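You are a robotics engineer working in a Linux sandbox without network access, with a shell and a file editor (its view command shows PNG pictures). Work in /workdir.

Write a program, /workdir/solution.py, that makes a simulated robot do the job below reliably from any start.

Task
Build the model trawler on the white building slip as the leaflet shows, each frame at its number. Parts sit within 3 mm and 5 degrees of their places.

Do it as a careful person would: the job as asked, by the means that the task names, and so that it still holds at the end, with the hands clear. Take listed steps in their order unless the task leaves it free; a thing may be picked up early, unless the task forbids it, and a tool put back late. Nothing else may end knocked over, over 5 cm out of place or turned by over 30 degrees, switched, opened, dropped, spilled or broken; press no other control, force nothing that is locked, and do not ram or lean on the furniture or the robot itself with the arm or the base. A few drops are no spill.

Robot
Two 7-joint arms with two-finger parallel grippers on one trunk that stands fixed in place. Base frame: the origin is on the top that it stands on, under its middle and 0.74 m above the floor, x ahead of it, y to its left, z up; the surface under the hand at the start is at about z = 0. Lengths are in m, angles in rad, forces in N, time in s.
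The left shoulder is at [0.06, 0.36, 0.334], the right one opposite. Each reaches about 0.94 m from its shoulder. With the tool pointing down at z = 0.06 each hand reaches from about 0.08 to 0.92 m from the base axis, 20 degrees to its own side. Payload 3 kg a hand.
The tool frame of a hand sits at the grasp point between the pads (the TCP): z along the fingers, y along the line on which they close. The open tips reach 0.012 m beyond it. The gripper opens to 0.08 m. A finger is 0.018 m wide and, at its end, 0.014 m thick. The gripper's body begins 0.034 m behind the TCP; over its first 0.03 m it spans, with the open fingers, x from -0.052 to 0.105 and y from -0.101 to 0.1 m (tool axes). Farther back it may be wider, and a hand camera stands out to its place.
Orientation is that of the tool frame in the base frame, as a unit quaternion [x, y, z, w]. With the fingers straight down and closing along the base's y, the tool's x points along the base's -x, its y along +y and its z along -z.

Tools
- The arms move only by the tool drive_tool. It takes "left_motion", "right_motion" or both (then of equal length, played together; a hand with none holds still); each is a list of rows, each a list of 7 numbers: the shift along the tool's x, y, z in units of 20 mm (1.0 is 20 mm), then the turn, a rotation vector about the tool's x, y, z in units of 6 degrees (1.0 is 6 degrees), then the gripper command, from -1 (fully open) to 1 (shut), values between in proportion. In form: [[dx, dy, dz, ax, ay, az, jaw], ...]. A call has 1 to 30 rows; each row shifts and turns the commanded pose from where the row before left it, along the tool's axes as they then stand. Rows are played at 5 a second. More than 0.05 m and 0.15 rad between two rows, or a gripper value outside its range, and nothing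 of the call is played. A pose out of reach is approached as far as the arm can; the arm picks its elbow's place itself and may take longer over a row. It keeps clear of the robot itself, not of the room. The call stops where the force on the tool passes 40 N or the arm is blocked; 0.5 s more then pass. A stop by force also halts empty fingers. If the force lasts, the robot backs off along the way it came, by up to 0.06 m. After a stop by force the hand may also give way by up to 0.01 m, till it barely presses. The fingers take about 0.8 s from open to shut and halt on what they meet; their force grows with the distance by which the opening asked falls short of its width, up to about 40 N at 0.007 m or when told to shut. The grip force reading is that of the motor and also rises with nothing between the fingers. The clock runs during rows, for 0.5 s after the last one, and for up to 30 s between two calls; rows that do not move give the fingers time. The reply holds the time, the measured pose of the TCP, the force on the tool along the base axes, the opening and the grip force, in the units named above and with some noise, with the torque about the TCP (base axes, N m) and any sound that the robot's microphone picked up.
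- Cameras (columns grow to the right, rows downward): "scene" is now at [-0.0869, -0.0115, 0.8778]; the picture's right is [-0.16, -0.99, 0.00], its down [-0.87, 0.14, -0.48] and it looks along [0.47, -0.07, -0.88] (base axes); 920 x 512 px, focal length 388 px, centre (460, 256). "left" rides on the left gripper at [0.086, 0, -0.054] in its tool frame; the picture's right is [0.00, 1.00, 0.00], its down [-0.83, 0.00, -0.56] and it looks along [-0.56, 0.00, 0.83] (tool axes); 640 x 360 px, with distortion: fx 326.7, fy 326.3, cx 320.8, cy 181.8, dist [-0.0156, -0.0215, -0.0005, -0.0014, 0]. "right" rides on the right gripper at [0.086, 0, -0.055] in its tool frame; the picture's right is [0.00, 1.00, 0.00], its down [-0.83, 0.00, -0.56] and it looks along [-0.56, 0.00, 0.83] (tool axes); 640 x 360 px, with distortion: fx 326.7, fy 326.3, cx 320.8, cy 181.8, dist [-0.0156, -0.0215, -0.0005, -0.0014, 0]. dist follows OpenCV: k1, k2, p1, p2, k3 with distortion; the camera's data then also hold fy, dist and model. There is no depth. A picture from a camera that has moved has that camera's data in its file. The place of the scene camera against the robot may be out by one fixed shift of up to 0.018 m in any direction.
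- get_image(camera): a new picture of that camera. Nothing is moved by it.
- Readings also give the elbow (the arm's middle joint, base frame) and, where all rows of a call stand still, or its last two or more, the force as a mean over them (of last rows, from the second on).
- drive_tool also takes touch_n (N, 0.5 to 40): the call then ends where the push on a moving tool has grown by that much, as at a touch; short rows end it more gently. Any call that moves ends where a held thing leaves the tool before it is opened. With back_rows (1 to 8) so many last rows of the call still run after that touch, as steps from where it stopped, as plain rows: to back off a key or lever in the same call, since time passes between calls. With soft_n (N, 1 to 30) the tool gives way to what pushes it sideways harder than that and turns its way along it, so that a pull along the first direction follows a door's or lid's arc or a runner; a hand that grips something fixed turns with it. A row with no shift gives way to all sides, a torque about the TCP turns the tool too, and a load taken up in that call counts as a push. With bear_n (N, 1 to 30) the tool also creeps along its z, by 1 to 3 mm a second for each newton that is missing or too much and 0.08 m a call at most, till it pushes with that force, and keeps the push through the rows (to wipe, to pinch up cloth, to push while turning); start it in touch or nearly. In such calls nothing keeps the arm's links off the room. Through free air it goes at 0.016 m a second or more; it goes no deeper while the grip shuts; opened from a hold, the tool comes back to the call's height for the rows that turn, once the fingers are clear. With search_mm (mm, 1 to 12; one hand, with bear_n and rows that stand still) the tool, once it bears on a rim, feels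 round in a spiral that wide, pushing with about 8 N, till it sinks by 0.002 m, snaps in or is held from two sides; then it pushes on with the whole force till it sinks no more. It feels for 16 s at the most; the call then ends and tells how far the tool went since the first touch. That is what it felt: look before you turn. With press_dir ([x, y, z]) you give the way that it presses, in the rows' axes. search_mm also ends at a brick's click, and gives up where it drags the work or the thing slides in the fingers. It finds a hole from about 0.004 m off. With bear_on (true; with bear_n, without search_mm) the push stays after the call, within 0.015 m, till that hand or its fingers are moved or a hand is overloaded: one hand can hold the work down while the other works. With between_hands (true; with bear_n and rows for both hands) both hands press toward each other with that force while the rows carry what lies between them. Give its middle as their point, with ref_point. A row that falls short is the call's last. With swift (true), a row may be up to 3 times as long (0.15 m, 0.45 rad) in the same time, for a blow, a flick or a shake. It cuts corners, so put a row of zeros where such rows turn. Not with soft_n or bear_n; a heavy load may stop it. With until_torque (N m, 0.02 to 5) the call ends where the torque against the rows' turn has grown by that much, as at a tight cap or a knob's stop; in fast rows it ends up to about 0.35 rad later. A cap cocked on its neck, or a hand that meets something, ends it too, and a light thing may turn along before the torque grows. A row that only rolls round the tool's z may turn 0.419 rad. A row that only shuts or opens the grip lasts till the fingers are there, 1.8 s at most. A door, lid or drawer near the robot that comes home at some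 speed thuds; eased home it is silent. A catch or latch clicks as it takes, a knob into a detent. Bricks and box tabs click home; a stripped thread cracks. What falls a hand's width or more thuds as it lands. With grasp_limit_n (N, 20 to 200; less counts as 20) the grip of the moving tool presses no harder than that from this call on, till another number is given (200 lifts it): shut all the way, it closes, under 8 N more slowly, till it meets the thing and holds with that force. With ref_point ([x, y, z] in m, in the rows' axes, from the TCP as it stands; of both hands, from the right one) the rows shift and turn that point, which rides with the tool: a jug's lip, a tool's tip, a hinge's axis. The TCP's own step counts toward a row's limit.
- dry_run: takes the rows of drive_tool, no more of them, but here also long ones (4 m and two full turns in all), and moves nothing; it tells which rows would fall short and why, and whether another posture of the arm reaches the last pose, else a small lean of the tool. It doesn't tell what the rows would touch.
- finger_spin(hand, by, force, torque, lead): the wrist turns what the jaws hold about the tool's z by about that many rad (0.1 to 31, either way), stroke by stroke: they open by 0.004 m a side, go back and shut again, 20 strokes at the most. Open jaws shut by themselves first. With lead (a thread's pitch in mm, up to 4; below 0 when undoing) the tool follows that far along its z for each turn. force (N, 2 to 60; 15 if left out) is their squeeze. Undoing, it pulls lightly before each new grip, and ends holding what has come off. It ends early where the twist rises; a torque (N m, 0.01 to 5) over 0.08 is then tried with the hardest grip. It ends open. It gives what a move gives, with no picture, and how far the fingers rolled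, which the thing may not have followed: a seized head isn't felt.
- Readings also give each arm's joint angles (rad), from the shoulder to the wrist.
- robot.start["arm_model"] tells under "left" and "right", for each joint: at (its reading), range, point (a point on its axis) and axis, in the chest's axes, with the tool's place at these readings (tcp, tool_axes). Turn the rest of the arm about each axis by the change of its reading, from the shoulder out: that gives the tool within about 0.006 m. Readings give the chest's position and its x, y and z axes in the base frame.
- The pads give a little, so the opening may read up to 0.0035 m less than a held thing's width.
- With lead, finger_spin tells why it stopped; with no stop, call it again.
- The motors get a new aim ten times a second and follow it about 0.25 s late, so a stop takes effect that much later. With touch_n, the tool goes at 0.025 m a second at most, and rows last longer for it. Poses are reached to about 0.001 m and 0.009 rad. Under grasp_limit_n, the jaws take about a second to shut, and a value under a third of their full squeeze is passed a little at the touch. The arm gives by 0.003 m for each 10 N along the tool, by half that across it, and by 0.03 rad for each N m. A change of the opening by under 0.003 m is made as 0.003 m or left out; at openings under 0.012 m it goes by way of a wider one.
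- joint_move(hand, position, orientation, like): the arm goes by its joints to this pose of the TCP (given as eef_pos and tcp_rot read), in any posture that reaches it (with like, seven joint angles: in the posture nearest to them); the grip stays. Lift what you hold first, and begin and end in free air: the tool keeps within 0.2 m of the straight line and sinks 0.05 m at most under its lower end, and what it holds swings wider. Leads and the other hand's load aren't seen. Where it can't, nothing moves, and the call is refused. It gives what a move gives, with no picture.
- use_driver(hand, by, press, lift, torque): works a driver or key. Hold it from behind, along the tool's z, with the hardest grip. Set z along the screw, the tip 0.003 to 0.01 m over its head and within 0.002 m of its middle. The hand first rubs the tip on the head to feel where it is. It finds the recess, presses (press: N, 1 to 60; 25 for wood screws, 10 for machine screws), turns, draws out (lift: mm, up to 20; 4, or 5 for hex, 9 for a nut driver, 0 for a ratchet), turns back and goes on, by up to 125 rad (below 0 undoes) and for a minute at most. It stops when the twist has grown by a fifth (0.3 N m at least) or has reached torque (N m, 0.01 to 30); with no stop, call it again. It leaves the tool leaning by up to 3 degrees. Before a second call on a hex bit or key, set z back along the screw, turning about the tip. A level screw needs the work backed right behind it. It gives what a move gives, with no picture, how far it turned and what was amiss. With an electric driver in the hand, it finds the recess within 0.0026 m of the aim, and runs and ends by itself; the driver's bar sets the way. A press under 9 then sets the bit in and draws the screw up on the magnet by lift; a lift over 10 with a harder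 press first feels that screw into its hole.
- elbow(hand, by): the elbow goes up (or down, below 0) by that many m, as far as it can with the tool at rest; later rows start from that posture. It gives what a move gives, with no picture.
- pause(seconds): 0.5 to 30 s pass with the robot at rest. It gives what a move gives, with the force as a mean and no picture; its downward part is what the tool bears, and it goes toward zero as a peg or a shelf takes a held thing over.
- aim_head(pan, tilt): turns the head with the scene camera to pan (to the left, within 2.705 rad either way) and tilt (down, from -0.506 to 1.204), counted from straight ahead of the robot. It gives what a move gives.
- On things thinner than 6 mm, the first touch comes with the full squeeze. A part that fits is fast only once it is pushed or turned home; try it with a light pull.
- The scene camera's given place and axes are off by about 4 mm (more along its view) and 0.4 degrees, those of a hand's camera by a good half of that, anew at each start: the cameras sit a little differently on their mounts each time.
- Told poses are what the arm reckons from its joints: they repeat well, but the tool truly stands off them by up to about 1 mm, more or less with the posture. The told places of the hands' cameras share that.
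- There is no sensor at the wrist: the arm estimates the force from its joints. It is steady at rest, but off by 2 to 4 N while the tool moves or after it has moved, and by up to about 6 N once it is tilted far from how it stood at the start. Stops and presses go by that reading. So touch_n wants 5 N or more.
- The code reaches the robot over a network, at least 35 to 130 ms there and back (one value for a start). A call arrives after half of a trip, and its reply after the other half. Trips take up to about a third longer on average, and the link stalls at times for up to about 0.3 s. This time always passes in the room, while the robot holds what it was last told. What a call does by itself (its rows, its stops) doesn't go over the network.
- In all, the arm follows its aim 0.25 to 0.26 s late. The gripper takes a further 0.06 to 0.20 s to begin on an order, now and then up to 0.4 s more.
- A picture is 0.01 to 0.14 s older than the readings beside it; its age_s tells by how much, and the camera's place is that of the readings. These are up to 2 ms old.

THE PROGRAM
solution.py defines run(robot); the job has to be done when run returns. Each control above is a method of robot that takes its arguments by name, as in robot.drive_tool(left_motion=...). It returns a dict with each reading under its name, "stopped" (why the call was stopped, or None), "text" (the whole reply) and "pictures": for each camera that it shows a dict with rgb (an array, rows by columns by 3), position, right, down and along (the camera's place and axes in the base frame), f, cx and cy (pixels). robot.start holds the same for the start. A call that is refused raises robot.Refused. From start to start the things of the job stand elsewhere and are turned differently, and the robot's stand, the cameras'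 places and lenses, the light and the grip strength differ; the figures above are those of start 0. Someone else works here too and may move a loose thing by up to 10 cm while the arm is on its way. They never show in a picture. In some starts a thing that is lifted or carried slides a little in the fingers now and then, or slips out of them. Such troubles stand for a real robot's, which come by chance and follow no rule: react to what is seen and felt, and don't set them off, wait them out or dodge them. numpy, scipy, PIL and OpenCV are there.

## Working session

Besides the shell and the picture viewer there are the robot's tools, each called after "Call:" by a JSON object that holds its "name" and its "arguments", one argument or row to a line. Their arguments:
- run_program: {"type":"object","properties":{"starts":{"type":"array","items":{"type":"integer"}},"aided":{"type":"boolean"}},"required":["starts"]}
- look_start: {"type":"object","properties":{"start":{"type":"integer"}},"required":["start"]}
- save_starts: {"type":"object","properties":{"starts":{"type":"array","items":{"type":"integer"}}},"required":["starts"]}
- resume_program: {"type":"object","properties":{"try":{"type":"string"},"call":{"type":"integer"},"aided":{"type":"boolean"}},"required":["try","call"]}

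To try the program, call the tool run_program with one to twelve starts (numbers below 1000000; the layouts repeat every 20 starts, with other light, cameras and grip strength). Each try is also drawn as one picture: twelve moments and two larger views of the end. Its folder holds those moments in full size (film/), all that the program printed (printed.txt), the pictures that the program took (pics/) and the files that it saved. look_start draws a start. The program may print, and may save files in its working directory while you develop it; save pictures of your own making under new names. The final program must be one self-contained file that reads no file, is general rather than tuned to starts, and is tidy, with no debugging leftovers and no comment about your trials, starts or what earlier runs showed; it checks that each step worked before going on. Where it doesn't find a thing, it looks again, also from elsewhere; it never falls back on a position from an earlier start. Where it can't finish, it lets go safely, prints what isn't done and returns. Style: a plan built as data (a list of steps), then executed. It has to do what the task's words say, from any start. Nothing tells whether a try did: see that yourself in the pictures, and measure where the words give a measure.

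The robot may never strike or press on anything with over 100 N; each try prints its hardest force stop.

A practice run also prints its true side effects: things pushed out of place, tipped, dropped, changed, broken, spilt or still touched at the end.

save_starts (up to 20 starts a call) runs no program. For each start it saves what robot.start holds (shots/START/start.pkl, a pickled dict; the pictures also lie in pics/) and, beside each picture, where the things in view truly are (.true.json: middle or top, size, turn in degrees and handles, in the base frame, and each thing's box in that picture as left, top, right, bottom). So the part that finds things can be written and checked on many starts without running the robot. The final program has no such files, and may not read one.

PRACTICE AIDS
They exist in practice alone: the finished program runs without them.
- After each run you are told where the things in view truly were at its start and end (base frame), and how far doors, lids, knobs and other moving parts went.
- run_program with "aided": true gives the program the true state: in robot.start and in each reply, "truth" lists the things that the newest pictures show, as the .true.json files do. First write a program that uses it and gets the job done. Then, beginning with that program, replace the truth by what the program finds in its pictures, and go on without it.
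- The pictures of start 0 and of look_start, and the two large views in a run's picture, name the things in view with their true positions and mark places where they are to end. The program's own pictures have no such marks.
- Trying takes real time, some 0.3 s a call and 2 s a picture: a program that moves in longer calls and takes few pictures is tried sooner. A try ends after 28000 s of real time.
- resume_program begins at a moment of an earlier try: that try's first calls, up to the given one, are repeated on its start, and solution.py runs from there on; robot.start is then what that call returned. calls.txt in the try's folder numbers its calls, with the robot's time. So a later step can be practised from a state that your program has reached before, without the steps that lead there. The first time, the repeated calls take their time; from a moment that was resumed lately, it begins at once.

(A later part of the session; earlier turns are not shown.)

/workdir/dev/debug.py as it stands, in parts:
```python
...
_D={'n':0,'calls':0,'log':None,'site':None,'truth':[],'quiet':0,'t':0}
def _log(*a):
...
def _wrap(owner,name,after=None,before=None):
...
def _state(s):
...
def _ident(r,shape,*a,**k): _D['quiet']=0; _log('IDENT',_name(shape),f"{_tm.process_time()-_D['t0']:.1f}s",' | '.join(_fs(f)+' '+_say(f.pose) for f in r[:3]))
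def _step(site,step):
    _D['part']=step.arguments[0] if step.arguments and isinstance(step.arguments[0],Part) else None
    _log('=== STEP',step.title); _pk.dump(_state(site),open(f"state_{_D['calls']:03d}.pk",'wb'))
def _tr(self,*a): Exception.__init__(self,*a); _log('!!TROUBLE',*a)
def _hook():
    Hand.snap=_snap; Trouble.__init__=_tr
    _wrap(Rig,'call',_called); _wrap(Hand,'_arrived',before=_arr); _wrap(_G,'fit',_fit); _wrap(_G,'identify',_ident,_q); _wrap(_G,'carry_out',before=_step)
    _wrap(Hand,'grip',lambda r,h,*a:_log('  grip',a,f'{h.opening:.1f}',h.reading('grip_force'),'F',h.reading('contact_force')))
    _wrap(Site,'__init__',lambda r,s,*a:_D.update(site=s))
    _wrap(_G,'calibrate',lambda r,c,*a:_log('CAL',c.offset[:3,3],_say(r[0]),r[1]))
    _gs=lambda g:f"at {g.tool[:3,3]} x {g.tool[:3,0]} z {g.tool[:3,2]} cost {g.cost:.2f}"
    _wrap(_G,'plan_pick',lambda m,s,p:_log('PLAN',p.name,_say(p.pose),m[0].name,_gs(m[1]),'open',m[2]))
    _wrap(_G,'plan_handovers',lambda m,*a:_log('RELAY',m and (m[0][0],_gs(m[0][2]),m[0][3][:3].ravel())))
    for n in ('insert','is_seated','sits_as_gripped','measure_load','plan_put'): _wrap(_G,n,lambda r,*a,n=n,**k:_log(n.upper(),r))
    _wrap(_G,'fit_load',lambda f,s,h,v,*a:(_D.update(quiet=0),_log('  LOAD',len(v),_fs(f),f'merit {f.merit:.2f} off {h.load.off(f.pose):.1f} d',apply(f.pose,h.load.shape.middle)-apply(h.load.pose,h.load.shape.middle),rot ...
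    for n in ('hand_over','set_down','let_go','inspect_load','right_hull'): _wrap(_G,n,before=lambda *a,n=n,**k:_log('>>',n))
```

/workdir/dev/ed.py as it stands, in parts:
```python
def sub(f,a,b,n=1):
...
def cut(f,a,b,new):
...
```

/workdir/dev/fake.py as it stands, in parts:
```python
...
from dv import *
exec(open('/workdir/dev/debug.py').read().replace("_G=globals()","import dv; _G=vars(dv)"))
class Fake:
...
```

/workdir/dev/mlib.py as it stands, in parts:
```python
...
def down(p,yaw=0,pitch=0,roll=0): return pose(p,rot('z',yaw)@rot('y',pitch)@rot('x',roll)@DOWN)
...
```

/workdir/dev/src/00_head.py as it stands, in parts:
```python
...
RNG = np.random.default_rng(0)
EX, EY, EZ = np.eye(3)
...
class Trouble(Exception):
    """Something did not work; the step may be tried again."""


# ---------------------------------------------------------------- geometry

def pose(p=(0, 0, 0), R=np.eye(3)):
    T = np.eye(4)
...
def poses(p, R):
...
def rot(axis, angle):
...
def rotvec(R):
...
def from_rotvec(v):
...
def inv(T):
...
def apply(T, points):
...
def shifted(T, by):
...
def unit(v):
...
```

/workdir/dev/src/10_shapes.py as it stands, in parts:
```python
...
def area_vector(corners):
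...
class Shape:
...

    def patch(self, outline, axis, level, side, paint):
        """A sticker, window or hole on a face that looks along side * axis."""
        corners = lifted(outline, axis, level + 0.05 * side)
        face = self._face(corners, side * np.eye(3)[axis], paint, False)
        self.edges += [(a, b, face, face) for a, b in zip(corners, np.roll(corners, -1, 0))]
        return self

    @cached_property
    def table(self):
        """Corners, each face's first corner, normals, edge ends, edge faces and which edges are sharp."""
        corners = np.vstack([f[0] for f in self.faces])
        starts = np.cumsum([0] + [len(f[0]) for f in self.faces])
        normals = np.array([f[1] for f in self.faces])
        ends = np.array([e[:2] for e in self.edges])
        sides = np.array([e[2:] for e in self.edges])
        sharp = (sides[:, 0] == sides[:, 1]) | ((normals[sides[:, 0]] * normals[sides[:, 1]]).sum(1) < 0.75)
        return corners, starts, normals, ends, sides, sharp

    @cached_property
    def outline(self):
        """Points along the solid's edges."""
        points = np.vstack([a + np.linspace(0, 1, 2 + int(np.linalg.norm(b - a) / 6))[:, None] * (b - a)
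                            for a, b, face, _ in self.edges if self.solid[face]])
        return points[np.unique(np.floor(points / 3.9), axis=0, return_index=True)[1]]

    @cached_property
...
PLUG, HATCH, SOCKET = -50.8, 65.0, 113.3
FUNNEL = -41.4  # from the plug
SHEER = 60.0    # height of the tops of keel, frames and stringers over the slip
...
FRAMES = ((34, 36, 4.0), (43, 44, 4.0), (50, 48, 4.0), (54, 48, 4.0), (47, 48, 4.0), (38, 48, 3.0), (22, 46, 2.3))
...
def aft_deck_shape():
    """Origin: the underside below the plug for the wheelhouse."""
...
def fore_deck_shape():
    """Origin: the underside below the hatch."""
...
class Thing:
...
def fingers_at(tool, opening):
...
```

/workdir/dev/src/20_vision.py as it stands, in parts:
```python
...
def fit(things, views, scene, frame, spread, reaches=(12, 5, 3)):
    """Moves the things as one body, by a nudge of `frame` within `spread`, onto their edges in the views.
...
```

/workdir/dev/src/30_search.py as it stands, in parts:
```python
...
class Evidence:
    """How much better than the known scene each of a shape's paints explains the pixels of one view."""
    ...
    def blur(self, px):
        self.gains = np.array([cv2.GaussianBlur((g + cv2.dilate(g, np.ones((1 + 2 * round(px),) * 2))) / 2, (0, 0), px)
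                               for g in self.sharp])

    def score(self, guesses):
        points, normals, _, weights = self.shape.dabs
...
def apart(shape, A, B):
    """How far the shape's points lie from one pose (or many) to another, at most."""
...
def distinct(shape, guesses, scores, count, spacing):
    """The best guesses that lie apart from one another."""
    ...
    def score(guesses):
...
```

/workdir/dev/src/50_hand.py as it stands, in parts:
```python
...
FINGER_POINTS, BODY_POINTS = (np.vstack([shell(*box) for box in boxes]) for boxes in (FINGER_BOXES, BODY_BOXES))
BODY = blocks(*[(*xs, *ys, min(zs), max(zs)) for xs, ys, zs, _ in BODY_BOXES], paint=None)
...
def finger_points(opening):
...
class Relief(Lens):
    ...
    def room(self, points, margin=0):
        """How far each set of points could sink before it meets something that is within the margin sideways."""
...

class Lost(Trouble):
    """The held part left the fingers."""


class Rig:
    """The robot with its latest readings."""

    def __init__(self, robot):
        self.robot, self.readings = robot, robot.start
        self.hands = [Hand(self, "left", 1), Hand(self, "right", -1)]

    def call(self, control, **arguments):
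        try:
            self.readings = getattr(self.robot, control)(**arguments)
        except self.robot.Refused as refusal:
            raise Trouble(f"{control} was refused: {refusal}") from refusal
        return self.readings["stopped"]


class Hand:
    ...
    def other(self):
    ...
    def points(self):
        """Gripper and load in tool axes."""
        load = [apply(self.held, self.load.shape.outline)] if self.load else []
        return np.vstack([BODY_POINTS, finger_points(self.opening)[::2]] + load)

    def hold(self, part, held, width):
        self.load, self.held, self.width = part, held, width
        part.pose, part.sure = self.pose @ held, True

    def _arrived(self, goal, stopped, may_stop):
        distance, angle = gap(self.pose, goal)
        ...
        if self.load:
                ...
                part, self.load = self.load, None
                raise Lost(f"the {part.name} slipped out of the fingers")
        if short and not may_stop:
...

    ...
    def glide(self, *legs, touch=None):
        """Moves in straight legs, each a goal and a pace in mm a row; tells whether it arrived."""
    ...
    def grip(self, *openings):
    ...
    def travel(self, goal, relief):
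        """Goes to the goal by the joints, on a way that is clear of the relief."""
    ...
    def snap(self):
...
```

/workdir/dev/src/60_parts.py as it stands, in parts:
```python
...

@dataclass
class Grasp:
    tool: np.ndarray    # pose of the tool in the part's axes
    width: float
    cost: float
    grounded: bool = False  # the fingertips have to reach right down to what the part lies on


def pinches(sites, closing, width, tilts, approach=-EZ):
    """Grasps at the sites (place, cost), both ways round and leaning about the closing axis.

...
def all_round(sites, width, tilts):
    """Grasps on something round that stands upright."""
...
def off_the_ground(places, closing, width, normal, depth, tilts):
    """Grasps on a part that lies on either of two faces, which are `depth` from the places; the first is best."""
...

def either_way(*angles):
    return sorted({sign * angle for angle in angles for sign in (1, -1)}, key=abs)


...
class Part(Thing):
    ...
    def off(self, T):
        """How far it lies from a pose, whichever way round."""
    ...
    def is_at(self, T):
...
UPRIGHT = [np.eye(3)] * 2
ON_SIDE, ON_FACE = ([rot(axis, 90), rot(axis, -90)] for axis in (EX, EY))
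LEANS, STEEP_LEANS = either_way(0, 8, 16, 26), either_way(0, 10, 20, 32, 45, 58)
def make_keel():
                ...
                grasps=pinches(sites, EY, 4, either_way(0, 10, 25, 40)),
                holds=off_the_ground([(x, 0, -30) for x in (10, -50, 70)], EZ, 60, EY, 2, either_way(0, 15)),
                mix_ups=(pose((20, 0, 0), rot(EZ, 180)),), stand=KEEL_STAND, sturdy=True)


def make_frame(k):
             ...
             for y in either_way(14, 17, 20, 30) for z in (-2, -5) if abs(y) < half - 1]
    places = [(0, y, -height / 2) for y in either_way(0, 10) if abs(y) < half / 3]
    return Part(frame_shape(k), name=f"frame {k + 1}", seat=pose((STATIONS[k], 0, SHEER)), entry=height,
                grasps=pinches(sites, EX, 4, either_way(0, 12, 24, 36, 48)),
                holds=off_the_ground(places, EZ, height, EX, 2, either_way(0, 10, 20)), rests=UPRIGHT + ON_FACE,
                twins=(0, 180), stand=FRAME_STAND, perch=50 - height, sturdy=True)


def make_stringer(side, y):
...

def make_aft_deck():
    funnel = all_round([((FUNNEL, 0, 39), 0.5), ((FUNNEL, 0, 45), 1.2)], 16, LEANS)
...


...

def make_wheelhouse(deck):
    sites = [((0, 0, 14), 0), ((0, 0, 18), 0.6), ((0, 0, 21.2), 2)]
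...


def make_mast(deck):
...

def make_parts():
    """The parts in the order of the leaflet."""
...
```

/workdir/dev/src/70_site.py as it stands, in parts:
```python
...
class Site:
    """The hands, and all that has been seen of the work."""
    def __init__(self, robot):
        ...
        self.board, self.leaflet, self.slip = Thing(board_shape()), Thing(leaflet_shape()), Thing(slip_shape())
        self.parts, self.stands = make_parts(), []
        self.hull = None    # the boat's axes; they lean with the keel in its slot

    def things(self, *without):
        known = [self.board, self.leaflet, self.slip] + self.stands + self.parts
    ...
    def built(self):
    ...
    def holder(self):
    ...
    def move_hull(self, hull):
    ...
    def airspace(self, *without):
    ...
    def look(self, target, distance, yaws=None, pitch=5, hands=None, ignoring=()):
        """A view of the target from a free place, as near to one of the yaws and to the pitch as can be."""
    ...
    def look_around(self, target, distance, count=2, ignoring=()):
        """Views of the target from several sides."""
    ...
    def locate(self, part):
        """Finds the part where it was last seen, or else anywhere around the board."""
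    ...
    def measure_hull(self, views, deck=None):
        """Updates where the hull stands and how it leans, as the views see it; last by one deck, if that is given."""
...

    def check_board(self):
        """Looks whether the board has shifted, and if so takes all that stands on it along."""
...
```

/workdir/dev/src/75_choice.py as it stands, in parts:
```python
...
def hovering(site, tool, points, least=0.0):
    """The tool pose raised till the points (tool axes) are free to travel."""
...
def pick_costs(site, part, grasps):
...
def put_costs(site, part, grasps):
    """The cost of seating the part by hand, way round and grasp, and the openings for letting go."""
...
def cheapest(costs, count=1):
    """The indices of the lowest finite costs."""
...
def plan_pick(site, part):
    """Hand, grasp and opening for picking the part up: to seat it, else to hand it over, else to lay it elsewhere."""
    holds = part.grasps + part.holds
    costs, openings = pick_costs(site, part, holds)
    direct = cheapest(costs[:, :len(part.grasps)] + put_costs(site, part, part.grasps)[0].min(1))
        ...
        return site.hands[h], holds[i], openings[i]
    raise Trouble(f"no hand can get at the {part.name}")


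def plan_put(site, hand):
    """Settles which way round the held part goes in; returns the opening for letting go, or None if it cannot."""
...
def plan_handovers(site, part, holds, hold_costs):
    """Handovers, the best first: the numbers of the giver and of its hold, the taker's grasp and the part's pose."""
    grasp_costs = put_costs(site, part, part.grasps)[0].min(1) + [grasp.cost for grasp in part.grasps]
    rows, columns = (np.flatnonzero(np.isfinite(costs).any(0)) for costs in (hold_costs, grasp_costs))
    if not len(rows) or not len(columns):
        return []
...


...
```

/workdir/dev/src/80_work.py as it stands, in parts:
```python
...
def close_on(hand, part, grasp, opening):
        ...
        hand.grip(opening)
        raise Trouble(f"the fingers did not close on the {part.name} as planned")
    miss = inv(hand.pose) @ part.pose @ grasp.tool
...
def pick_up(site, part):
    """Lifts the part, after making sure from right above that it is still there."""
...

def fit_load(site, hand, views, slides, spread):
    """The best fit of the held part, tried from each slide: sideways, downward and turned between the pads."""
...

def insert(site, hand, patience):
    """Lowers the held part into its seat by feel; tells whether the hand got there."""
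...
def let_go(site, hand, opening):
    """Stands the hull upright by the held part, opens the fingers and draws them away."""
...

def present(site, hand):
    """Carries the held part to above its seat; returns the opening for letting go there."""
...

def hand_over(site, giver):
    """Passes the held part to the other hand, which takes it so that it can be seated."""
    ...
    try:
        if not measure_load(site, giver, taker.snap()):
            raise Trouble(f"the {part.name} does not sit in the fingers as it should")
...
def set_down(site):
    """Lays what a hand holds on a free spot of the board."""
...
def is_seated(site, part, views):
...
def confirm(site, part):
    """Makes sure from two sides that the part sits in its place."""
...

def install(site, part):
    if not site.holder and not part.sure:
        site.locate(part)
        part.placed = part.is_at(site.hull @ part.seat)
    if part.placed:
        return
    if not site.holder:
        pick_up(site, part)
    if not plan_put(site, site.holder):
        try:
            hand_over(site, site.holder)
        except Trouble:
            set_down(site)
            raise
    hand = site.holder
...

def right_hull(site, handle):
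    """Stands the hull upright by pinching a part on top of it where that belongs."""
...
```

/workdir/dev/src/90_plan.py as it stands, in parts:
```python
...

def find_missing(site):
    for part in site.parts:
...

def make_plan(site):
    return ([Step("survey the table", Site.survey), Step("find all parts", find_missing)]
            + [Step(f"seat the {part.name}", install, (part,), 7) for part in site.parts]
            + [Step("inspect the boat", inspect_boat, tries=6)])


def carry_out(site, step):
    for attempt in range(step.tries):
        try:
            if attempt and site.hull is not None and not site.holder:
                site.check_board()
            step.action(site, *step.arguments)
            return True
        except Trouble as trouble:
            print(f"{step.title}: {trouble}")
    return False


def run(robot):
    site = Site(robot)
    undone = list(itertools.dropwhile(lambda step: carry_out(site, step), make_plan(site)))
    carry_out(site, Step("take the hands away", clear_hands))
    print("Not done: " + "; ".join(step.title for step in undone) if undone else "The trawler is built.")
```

View /workdir/dev/a.png

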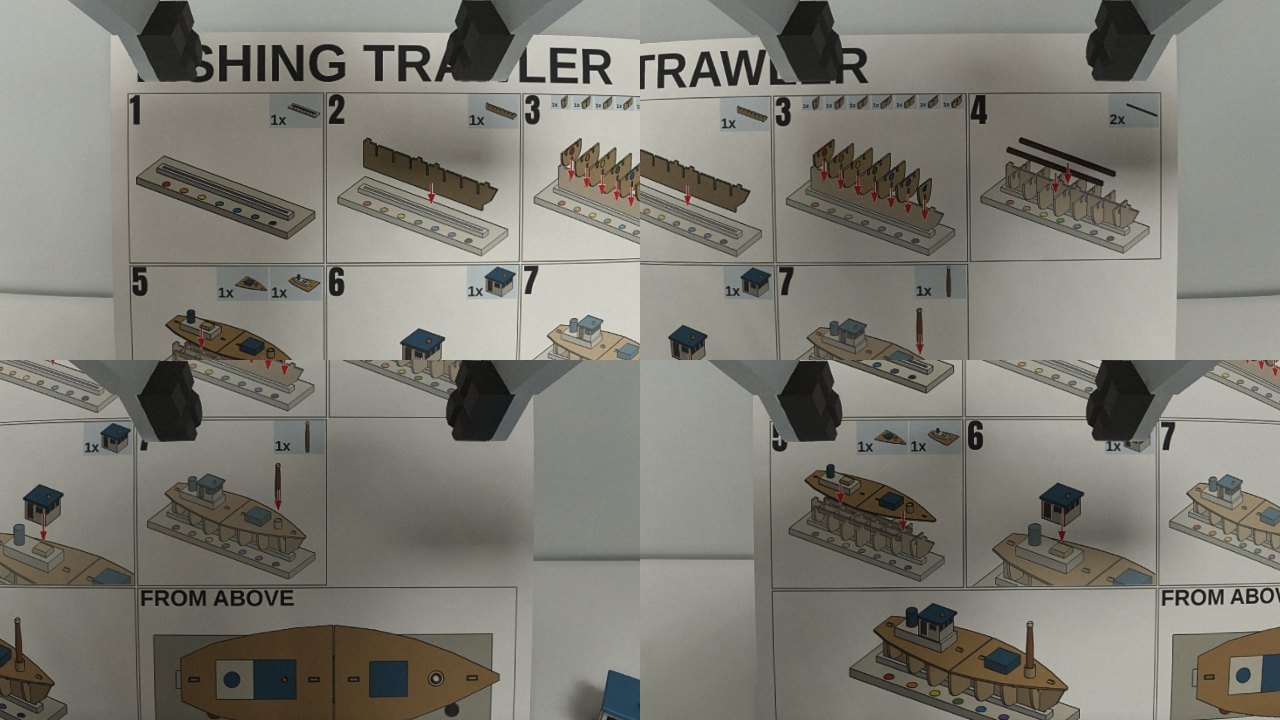

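```bash
cd /workdir/dev; export OMP_NUM_THREADS=1 OPENBLAS_NUM_THREADS=1; cp -r src src_old2
python3 - <<'EOF'
from ed import *
sub('src/10_shapes.py','''    @cached_property
    def radius(self):''','''    @cached_property
    def balance(self):
        """The centroid of the surface, which lies close to the centre of mass."""
        fans = np.array([(normal @ np.cross(a - corners[0], b - corners[0]) * np.sign(normal @ area_vector(corners)),
                          *(corners[0] + a + b) / 3)
                         for corners, normal, _ in itertools.compress(self.faces, self.solid)
                         for a, b in zip(corners[1:], corners[2:])])
        return np.average(fans[:, 1:], axis=0, weights=fans[:, 0])

    @cached_property
    def radius(self):''')
cut('src/50_hand.py','''        """Gripper and load in tool axes."""''','''    def hold(''','''        """Gripper and load in tool axes, with room for a load that is held off its balance to swing down."""
        points = [BODY_POINTS, finger_points(self.opening)[::2]]
        if self.load:
            load, up = apply(self.held, self.load.shape.outline), self.pose[2, :3]
            lever = abs(np.cross(apply(self.held, self.load.shape.balance), up)[1])
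            points += [load, load[::2] - min(1.5 * lever, 25) * up]
        return np.vstack(points)

''')
cut('src/80_work.py','def fit_load(','def insert(','''def pads(hand):
    """Axes between the pads: x level, y the closing axis, z downward."""
    closing = hand.pose[:3, 1]
    level = unit(np.cross(closing, 0.01 * hand.pose[:3, 2] - EZ))
    return pose(hand.pose[:3, 3], np.c_[level, closing, np.cross(level, closing)])


def after_slides(hand, slides):
    """Poses of the held part after slides between the pads: sideways, downward and by an angle."""
    aside, sunk, turn = np.array(list(slides), float).T[..., None]
    return pads(hand) @ poses(aside * EX + sunk * EZ, from_rotvec(turn * EY)) @ inv(pads(hand)) @ hand.load.pose


def around_load(site, hand):
    return site.things(hand.load) + [Thing(BODY, hand.pose), *fingers_at(hand.pose, hand.opening)]


def fit_load(site, hand, views, starts, spread=(0.7, 1, 0.7, 0.2, 0.7, 0.2)):
    """The best fit of the held part from any of the given poses."""
    fits = [fit([Thing(hand.load.shape, T)], views, around_load(site, hand), pads(hand), spread) for T in starts]
    best, start = max(zip(fits, starts), key=lambda pair: pair[0].merit)
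    return replace(best, pose=best.pose @ inv(pads(hand)) @ start)


def sits_as_gripped(site, hand, view):
    """Whether the hand's own view shows the part where it should be in the fingers."""
    kept = fit_load(site, hand, [view], [hand.load.pose])
    starts = after_slides(hand, itertools.product([0], (0, 6), either_way(0, 9, 20)))
    slid = fit_load(site, hand, [view], starts, (0.7, 1, 3, 0.2, 4, 0.2))
    if not kept.sound or slid.merit > kept.merit + 0.06 and hand.load.off(slid.pose) > 3:
        return False
    hand.hold(hand.load, shifted(hand.held, kept.change[1] * EY), hand.width)
    return True


def measure_load(site, hand, views):
    """Finds from both cameras' views how the part sits in the fingers; tells whether they show it."""
    part = hand.load
    guesses = after_slides(hand, RNG.normal((0, 4, 0), (9, 7, 45), (6000, 3)))
    scores = sum(Evidence(view, part.shape, around_load(site, hand)).blur(2).score(guesses) for view in views)
    starts = [*after_slides(hand, [(0, 0, 0), (0, 7, 0)]), *distinct(part.shape, guesses, scores, 5, 8)[0]]
    kept = fit_load(site, hand, views, [part.pose])
    slid = fit_load(site, hand, views, starts, (3, 0.7, 3, 1, 4, 1))
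    if slid.merit > max(kept.merit + 0.04, 0.33) and part.off(slid.pose) > 2:
        hand.hold(part, inv(hand.pose) @ slid.pose, hand.width)
    return max(kept.merit, slid.merit) > 0.33


def inspect_load(site, hand):
    """Lets the other hand look at the held part and at the slip from the side."""
    part = hand.load
    closing = math.degrees(math.atan2(hand.pose[1, 1], hand.pose[0, 1]))
    site.in_doubt = True
    for angles in (either_way(0, 30, 150, 180), either_way(55, 125)):
        target = (apply(part.pose, part.shape.middle) + hand.pose[:3, 3]) / 2 - 10 * EZ
        views = [site.look(target, 240, [closing + angle for angle in angles], -25, [hand.other]), hand.snap()]
        site.follow_board(views)
        if measure_load(site, hand, views):
            return
        site.travel(hand, shifted(hand.aim, 35 * EZ))
    raise Trouble(f"the {part.name} cannot be made out in the fingers")


''')
sub('src/30_search.py','''                               for g in self.sharp])
''','''                               for g in self.sharp])
        return self
''')
sub('src/80_work.py','measure_load(site, giver, taker.snap())','measure_load(site, giver, [giver.snap(), taker.snap()])')
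cut('src/80_work.py','def present(','def hand_over(','''def present(site):
    """Brings the held part above its seat, in the other hand if need be; returns the opening for letting go there."""
    for _ in range(3):
        hand = site.holder
        opening = plan_put(site, hand)
        if opening:
            site.travel(hand, hovering(site, site.hull @ hand.load.seat @ inv(hand.held), hand.points))
            return opening
        hand_over(site, hand)
    raise Trouble(f"neither hand gets a good hold of the {site.holder.load.name}")


def seat(site, part):
    """Carries the held part to the hull, seats it and lets go; returns a view of it."""
    for attempt, patience in enumerate((17, 17, 33)):
        opening, view = present(site), site.holder.snap()
        if attempt or not sits_as_gripped(site, site.holder, view):
            inspect_load(site, site.holder)
            opening, view = present(site), site.holder.snap()
        hand = site.holder
        site.measure_hull([view], part.onto)
        if insert(site, hand, patience):
            let_go(site, hand, opening)
            return hand.snap()
        hand.glide((shifted(hand.aim, (part.entry + 3) * site.hull[:3, 2]), 5))
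    raise Trouble(f"the {part.name} does not go into its seat")


''')
cut('src/80_work.py','def install(','def right_hull(','''def install(site, part):
    set_down(site)
    if site.in_doubt:
        site.check_board()
    if not part.sure:
        site.locate(part)
        part.placed = part.is_at(site.hull @ part.seat)
    if not part.placed:
        pick_up(site, part)
        if not is_seated(site, part, [seat(site, part)]) or "stringer" in part.name:
            confirm(site, part)


''')
cut('src/70_site.py','    def check_board(',None,'''    def follow_board(self, views):
        """If the views show that the board has shifted, takes all that stands on it along."""
        things = [self.board, self.slip] + self.stands
        kept, seen = (fit(things, views, self.things(*things), self.slip.pose, np.multiply((6, 6, 0.1, 0, 0, 1.5), k),
                          (20, 6, 3)) for k in (0.05, 1))
        if seen.sound and seen.merit > kept.merit + 0.05 and apart(self.slip.shape, seen.pose, self.slip.pose) > 1.5:
            shift = seen.pose @ inv(self.slip.pose)
            for thing in self.things(self.leaflet, *(hand.load for hand in self.hands)):
                thing.pose = shift @ thing.pose
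            self.move_hull(shift @ self.hull)

    def check_board(self):
        views = self.look_around(self.slip.pose[:3, 3], 260, ignoring=self.built)
        self.follow_board(views)
        self.measure_hull(views)
        self.in_doubt = False


''')
sub('src/70_site.py','''        self.hull = None    # the boat's axes; they lean with the keel in its slot
''','''        self.hull = None        # the boat's axes; they lean with the keel in its slot
        self.in_doubt = False   # something went wrong that may have shifted the board
''')
sub('src/75_choice.py','''    raise Trouble(f"no hand can get at the {part.name}")''','''    raise Blocked(f"no hand can get at the {part.name}")''')
sub('src/00_head.py','''    """Something did not work; the step may be tried again."""
''','''    """Something did not work; the step may be tried again."""


class Blocked(Trouble):
    """A step cannot be done now; other steps may clear its way."""
''')
cut('src/50_hand.py','class Lost(','class Rig:','')
sub('src/50_hand.py','raise Lost(','raise Trouble(')
cut('src/75_choice.py','''    holds = part.grasps + part.holds
''','''    raise Blocked''','''    for holds in (part.grasps, part.grasps + part.holds, askew(part.grasps + part.holds)):
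        costs, openings = pick_costs(site, part, holds)
        if holds is part.grasps:
            options = cheapest(costs + put_costs(site, part, holds)[0].min(1))
        else:
            options = plan_handovers(site, part, holds, costs) or cheapest(costs)
        for h, i, *_ in options:
            return site.hands[h], holds[i], openings[i]
''')
sub('src/75_choice.py','''    rows, columns = (np.flatnonzero(np.isfinite(costs).any(0)) for costs in (hold_costs, grasp_costs))
    if not len(rows) or not len(columns):''','''    rows, columns = ([i for i, in cheapest(costs.min(0), 80)] for costs in (hold_costs, grasp_costs))
    if not rows or not columns:''')
sub('src/60_parts.py','''def either_way(''','''def by_the_rim(places, normal, centre):
    """Grasps on the faces of a plate that point from the places towards its centre."""
    return [grasp for place in places
            for grasp in pinches([(place, 1)], normal, 4, either_way(0, 25, 50), unit(np.subtract(centre, place)))]


def askew(grasps):
    """Grasps turned a little out of line; the part turns into line as the fingers shut."""
    return [replace(grasp, tool=grasp.tool @ pose(R=rot(axis, angle)), cost=grasp.cost + abs(angle) / 10)
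            for grasp in grasps for axis in (EZ, EX) for angle in either_way(11, 22)]


def either_way(''')
sub('src/60_parts.py','''either_way(0, 15)),
                mix_ups=(pose((20''','''either_way(0, 15))
                + by_the_rim([(8, 0, -52), (-132, 0, -12), (155, 0, -10)], EY, (8, 0, -30)),
                mix_ups=(pose((20''')
sub('src/60_parts.py','''                holds=off_the_ground(places, EZ, height, EX, 2, either_way(0, 10, 20)), rests=UPRIGHT + ON_FACE,
''','''                holds=holds, rests=UPRIGHT + ON_FACE,
''')
sub('src/60_parts.py','''    places = [(0, y, -height / 2) for y in either_way(0, 10) if abs(y) < half / 3]
''','''    places = [(0, y, -height / 2) for y in either_way(0, 10, 20, 30) if abs(y) < 0.62 * half]
    rim = [(0, 0, -4), (0, 12, 4 - height), (0, -12, 4 - height)] + [(0, y, -12) for y in either_way(half - 4)]
    holds = off_the_ground(places, EZ, height, EX, 2, either_way(0, 10, 20, 35)) + by_the_rim(rim, EX, places[0])
    if half < 35:
        holds += off_the_ground([(0, 0, -9)], EY, 2 * half, EX, 2, either_way(0, 10, 20, 35))
''')
cut('src/60_parts.py','def make_aft_deck(','def make_wheelhouse(','''DECK_RESTS = 2 * UPRIGHT + [rot(EX, angle) for angle in (45, -45, 85, -85, 140, -140, 180)]


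def make_aft_deck():
    funnel = all_round([((FUNNEL, 0, 39), 0.5), ((FUNNEL, 0, 45), 1.2)], 16, LEANS)
    holds = by_the_rim([(0, 42, 2), (0, -42, 2), (54, 0, 2), (-86, 0, 2)], EZ, (0, 0, 2))
    return Part(aft_deck_shape(), name="aft deck", seat=pose((PLUG, 0, SHEER)), entry=7, rests=DECK_RESTS,
                grasps=pinches([((-4, 0, 19), 0)], EY, 40, LEANS) + funnel,
                holds=holds + all_round([((FUNNEL, 0, 38), 0.5)], 16, either_way(45, 65)))


def make_fore_deck():
    holds = by_the_rim([(0, 40, 2), (0, -40, 2), (-48, 0, 2), (80, 0, 2)], EZ, (8, 0, 2))
    holds += pinches([((0, 0, 20), 0)], EX, 38, either_way(40, 55)) + pinches([((0, 0, 20), 0)], EY, 36, either_way(40))
    return Part(fore_deck_shape(), name="fore deck", seat=pose((HATCH, 0, SHEER)), entry=7, rests=DECK_RESTS,
                grasps=pinches([((6, 0, 19), 0), ((6, 0, 22), 0.3)], EY, 36, LEANS)
                + pinches([((0, 0, 21), 0.3)], EX, 38, LEANS), holds=holds)


''')
cut('src/60_parts.py','def make_parts(',None,'''def make_kit():
    """The parts by the steps of the leaflet; within a step their order is free."""
    aft_deck, fore_deck = make_aft_deck(), make_fore_deck()
    return [[make_keel()], [make_frame(k) for k in range(len(FRAMES))],
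            [make_stringer("port", 21), make_stringer("starboard", -21)], [aft_deck, fore_deck],
            [make_wheelhouse(aft_deck)], [make_mast(fore_deck)]]


''')
sub('src/70_site.py','''        self.parts, self.stands = make_parts(), []
''','''        self.kit = make_kit()
        self.parts, self.stands = sum(self.kit, []), []
''')
cut('src/90_plan.py','@dataclass','def find_missing','''@dataclass
class Step:
    stage: int  # steps of one stage may be done in any order
    title: str
    action: object
    arguments: tuple = ()
    tries: int = 3


''')
cut('src/90_plan.py','def make_plan(',None,'''def make_plan(site):
    plan = [Step(0, "survey the table", Site.survey), Step(1, "find all parts", find_missing)]
    for stage, parts in enumerate(site.kit, 2):
        plan += [Step(stage, f"seat the {part.name}", install, (part,), 8) for part in parts]
    return plan + [Step(plan[-1].stage + 1, "inspect the boat", inspect_boat, tries=6)]


def carry_out(site, plan):
    """Works through the steps till one runs out of tries; returns those that are not done."""
    plan = list(plan)
    while plan and plan[0].tries:
        step = plan.pop(0)
        step.tries -= 1
        try:
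            step.action(site, *step.arguments)
        except Trouble as trouble:
            print(f"{step.title}: {trouble}")
            site.in_doubt = True
            peers = sum(other.stage == step.stage for other in plan)
            plan.insert(peers if isinstance(trouble, Blocked) else 0, step)
    return plan


def run(robot):
    site = Site(robot)
    undone = carry_out(site, make_plan(site))
    undone += carry_out(site, [Step(0, "take the hands away", clear_hands)])
    print("Not done: " + "; ".join(step.title for step in undone) if undone else "The trawler is built.")
''')
cut('debug.py','def _step(','def _tr(','''def _step(title,site,part=None):
    _D['part']=part
    _log('=== STEP',part.name if part else title); _pk.dump(_state(site),open(f"state_{_D['calls']:03d}.pk",'wb'))
''')
sub('debug.py',"; _wrap(_G,'carry_out',before=_step)","\n    for n in ('install','find_missing','inspect_boat','clear_hands'): _wrap(_G,n,before=lambda *a,n=n:_step(n,*a))")
sub('debug.py',"'inspect_load','right_hull'): _wrap(_G,n,before=lambda *a,n=n,**k:_log('>>',n))","'inspect_load','right_hull'): _wrap(_G,n,before=lambda s,*a,n=n,**k:(n!='set_down' or s.holder) and _log('>>',n))")
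open('drop.py','w').write('''
# development only: lets parts fall on their way, to practise the recovery
import random as _rnd, os as _os
_R=_rnd.Random(); _dropped=set(); _present=present; _P=dict(keel=0.5,frame=0.3,stringer=0.35,deck=0.4,wheelhouse=0.6,mast=0.7)
def present(site):
    hand=site.holder; part=hand.load
    if part.name not in _dropped:
        _dropped.add(part.name)
        if _R.random()<next(v for k,v in _P.items() if k in part.name) and plan_put(site,hand):
            goal=hovering(site,site.hull@part.seat@inv(hand.held),hand.points); f=_R.uniform(0.05,1); A=hand.aim
            mix=lambda f:pose(A[:3,3]+f*(goal-A)[:3,3],from_rotvec(f*rotvec((goal@inv(A))[:3,:3]))@A[:3,:3])
            T=mix(f); T=shifted(T,max(0,8-site.airspace().room(apply(T,hand.points),8))*EZ); site.travel(hand,T)
            _log('>> DROP%.1f'%f); hand.load=None; part.sure=False; hand.asked=hand.width+3.5
            hand.glide((shifted(hand.aim,unit((goal-A)[:3,3])*25*(f<0.9)),8)); hand.grip(hand.width+14)
            raise Trouble('test drop')
    return _present(site)
_carry=carry_out
def carry_out(site,plan):
    left=[]
    while plan:
        plan=_carry(site,plan)
        if plan:
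            _log('!!TROUBLE GAVEUP',plan[0].title); left.append(plan.pop(0))
            if not any(k in left[-1].title for k in('frame','stringer','wheel')) or len(left)>1: return left+plan
    return left
_print=print
def print(*a,**k):
    if k or a[0].startswith(('Not done','The trawler')): _print(*[x[:90] if not k else x for x in a],**k)
''')
EOF
./build.sh drop.py; python3 -c "
from dv import *
for p in sum(make_kit(),[]): print(p.name,p.shape.balance,len(p.grasps),len(p.holds))"; timeout 500 python3 fake.py 3 2>&1 | tail
```

```text
2233 ../solution.py
keel [  8.86   0.   -28.81] 70 66
frame 1 [ -0.    -0.   -16.97] 288 218
frame 2 [ -0.    -0.   -20.66] 288 190
frame 3 [ -0.    -0.   -22.52] 288 246
frame 4 [  0.    -0.   -22.52] 288 246
frame 5 [ -0.     0.   -22.53] 288 190
frame 6 [  0.     0.   -21.77] 288 190
frame 7 [  0.    -0.   -19.71] 216 162
port stringer [-0.  0.  0.] 50 60
starboard stringer [-0.  0.  0.] 50 60
aft deck [-10.57   0.     6.32] 182 88
fore deck [ 9.23 -0.    3.81] 42 52
wheelhouse [ 0.11 -0.    3.96] 220 60
mast [  0.    0.  -15.8] 264 144
seat the wheelhouse: the fingers met something on their way to the wheelhouse
seat the wheelhouse: the fingers met something on their way to the wheelhouse
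seat the wheelhouse: the fingers met something on their way to the wheelhouse
seat the wheelhouse: the fingers met something on their way to the wheelhouse
seat the wheelhouse: the fingers met something on their way to the wheelhouse
seat the wheelhouse: the fingers met something on their way to the wheelhouse
seat the wheelhouse: the fingers met something on their way to the wheelhouse
seat the wheelhouse: the fingers met something on their way to the wheelhouse
Not done: seat the wheelhouse; seat the mast; inspect the boat
110.94255805015564 485.3510876464885
```

```bash
cd /workdir/dev && wc -l src/*.py && tail -60 /tmp/fake3/log.txt
```

```text
   105 src/00_head.py
   303 src/10_shapes.py
   322 src/20_vision.py
   180 src/30_search.py
    64 src/40_arm.py
   254 src/50_hand.py
   173 src/60_parts.py
   251 src/70_site.py
   159 src/75_choice.py
   270 src/80_work.py
    51 src/90_plan.py
  2132 total
#309 t437   grip (np.float64(66.0),) 66.0 0.0 F [0. 0. 0.]
#310 t437 SNAP 80 right pick_up 
#310 t437   FIT wheelhouse s0.95 m0.98 n199 d [-0.   -0.27  0.1   0.07  0.07  0.02] [ 401.  -327.2   20.2] yaw 0.0 tilt 0.1
#311 t440   dT r [ 402.7 -346.4   21.6] err [ 0.  -0.   3.7] [-0.  0. -0.] F [0. 0. 0.] w66.0 
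#311 t440 !!TROUBLE the fingers met something on their way to the wheelhouse
#311 t440 === STEP wheelhouse
#312 t443   d r [ 402.7 -346.4  138.3] err [0. 0. 0.] [0. 0. 0.] F [0. 0. 0.] w66.0 
#313 t446   j r [379.9 139.1 192.2] err [0. 0. 0.] [ 0. -0.  0.] F [0. 0. 0.] w66.0 
#314 t446   grip (80.0,) 80.0 0.0 F [0. 0. 0.]
#315 t446 SNAP 81 right check_board 
#316 t449   j r [400.9  88.3 192.2] err [0. 0. 0.] [-0. -0. -0.] F [0. 0. 0.] w80.0 
#317 t449 SNAP 82 right check_board 
#317 t449   FIT hull s0.83 m0.99 n1311 d [ 0.03 -0.07 -0.   -0.   -0.   -0.01] [357.3  99.9  26.1] yaw -90.0 tilt 0.1
#317 t449   FIT hull s0.85 m0.98 n1313 d [ 0.07 -0.08 -0.01 -0.   -0.   -0.01] [357.3  99.9  26.1] yaw -90.0 tilt 0.1
#317 t449   FIT slip s0.88 m1.00 n390 d [ 0.03 -0.06 -0.03 -0.   -0.    0.  ] [357.3  99.9  26.1] yaw -90.0 tilt 0.1
#317 t449   FIT hull s0.86 m0.77 n1400 d [ 0.01  0.02  0.36  0.   -0.01 -0.07] [357.3  99.9  26.5] yaw -90.1 tilt 0.0
#318 t451   j r [ 428.2 -334.4  155.7] err [0. 0. 0.] [-0. -0. -0.] F [0. 0. 0.] w80.0 
#319 t451 SNAP 83 right examine 
#320 t453   j r [ 401.  -355.3  155.7] err [0. 0. 0.] [ 0.  0. -0.] F [0. 0. 0.] w80.0 
#321 t453 SNAP 84 right examine 
#321 t453 IDENT wheelhouse 0.7s s0.77 m0.96 n361 [ 400.9 -325.1   20.1] yaw 94.9 tilt 86.0
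#321 t453   FIT wheelhouse s0.50 m0.46 n331 d [-0.68  0.07  0.03 -0.07 -0.01 -0.34] [ 400.4 -326.8   20.2] yaw -0.3 tilt 0.1
#321 t453   FIT wheelhouse s0.58 m0.32 n278 d [-0.03 -0.01  0.01 -0.01  0.    0.01] [ 401.  -326.9   20.2] yaw 0.0 tilt 0.0
#321 t453   FIT wheelhouse s0.49 m0.43 n366 d [-0.35  0.14  0.03 -0.06  0.   -0.55] [ 400.7 -326.8   20.2] yaw -0.6 tilt 0.1
#321 t453 PLAN wheelhouse [ 400.9 -325.1   20.1] yaw 94.9 tilt 86.0 right at [ 0.   0.  21.2] x [-0.53  0.    0.85] z [-0.85  0.   -0.53] cost 4.32 open 66.0
#322 t456   j r [ 402.7 -346.1   90.3] err [0. 0. 0.] [ 0. -0. -0.] F [0. 0. 0.] w80.0 
#323 t457   grip (np.float64(66.0),) 66.0 0.0 F [0. 0. 0.]
#324 t457 SNAP 85 right pick_up 
#324 t457   FIT wheelhouse s0.94 m0.98 n200 d [-0.01 -0.23  0.01  0.1   0.01  0.11] [ 401.  -327.1   20.2] yaw 0.1 tilt 0.1
#325 t460   dT r [ 402.7 -346.3   21.5] err [0.  0.  3.7] [-0. -0. -0.] F [0. 0. 0.] w66.0 
#325 t460 !!TROUBLE the fingers met something on their way to the wheelhouse
#325 t460 === STEP wheelhouse
#326 t463   d r [ 402.7 -346.3  138.3] err [ 0.  0. -0.] [0. 0. 0.] F [0. 0. 0.] w66.0 
#327 t465   j r [379.9 139.1 192.2] err [0. 0. 0.] [ 0. -0.  0.] F [0. 0. 0.] w66.0 
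#328 t466   grip (80.0,) 80.0 0.0 F [0. 0. 0.]
#329 t466 SNAP 86 right check_board 
#330 t469   j r [400.9  88.3 192.2] err [0. 0. 0.] [-0. -0. -0.] F [0. 0. 0.] w80.0 
#331 t469 SNAP 87 right check_board 
#331 t469   FIT hull s0.83 m0.99 n1311 d [ 0.03 -0.07 -0.   -0.   -0.   -0.01] [357.3  99.9  26.1] yaw -90.0 tilt 0.1
#331 t469   FIT hull s0.85 m0.98 n1312 d [ 0.06 -0.08 -0.01 -0.   -0.   -0.01] [357.3  99.9  26.1] yaw -90.0 tilt 0.1
#331 t469   FIT slip s0.88 m1.00 n390 d [ 0.03 -0.06 -0.03 -0.   -0.    0.  ] [357.3  99.9  26.1] yaw -90.0 tilt 0.1
#331 t469   FIT hull s0.86 m0.77 n1400 d [ 0.01  0.02  0.36  0.   -0.01 -0.07] [357.3  99.9  26.5] yaw -90.1 tilt 0.0
#332 t471   j r [ 428.2 -334.4  155.7] err [0. 0. 0.] [-0. -0. -0.] F [0. 0. 0.] w80.0 
#333 t471 SNAP 88 right examine 
#334 t473   j r [ 401.  -355.3  155.7] err [0. 0. 0.] [ 0.  0. -0.] F [0. 0. 0.] w80.0 
#335 t473 SNAP 89 right examine 
#335 t473 IDENT wheelhouse 0.6s s0.79 m0.96 n362 [ 400.9 -325.    20. ] yaw 95.2 tilt 86.0
#335 t473   FIT wheelhouse s0.50 m0.46 n333 d [-0.58  0.14  0.01 -0.07  0.   -0.47] [ 400.4 -326.7   20.2] yaw -0.5 tilt 0.1
#335 t473   FIT wheelhouse s0.60 m0.32 n274 d [-0.04 -0.02 -0.03 -0.01 -0.    0.05] [ 401.  -326.9   20.1] yaw 0.0 tilt 0.0
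#335 t473   FIT wheelhouse s0.50 m0.43 n365 d [-0.59  0.22  0.01 -0.06  0.   -0.55] [ 400.4 -326.7   20.1] yaw -0.6 tilt 0.1
#335 t473 PLAN wheelhouse [ 400.9 -325.    20. ] yaw 95.2 tilt 86.0 right at [ 0.   0.  21.2] x [-0.53  0.    0.85] z [-0.85  0.   -0.53] cost 4.32 open 66.0
#336 t476   j r [ 402.7 -346.1   90.3] err [0. 0. 0.] [-0. -0. -0.] F [0. 0. 0.] w80.0 
#337 t476   grip (np.float64(66.0),) 66.0 0.0 F [0. 0. 0.]
#338 t476 SNAP 90 right pick_up 
#338 t476   FIT wheelhouse s0.95 m0.98 n201 d [-0.01 -0.19  0.01  0.01  0.03 -0.01] [ 401.  -327.1   20.2] yaw -0.0 tilt 0.0
#339 t480   dT r [ 402.7 -346.3   21.5] err [-0.  -0.   3.8] [-0. -0. -0.] F [0. 0. 0.] w66.0 
#339 t480 !!TROUBLE the fingers met something on their way to the wheelhouse
#339 t480 === STEP clear_hands
#340 t483   d r [ 402.7 -346.3  138.3] err [0. 0. 0.] [0. 0. 0.] F [0. 0. 0.] w66.0 
#341 t485   j r [ 330.  -350.1  639. ] err [0. 0. 0.] [0. 0. 0.] F [0. 0. 0.] w66.0 
```

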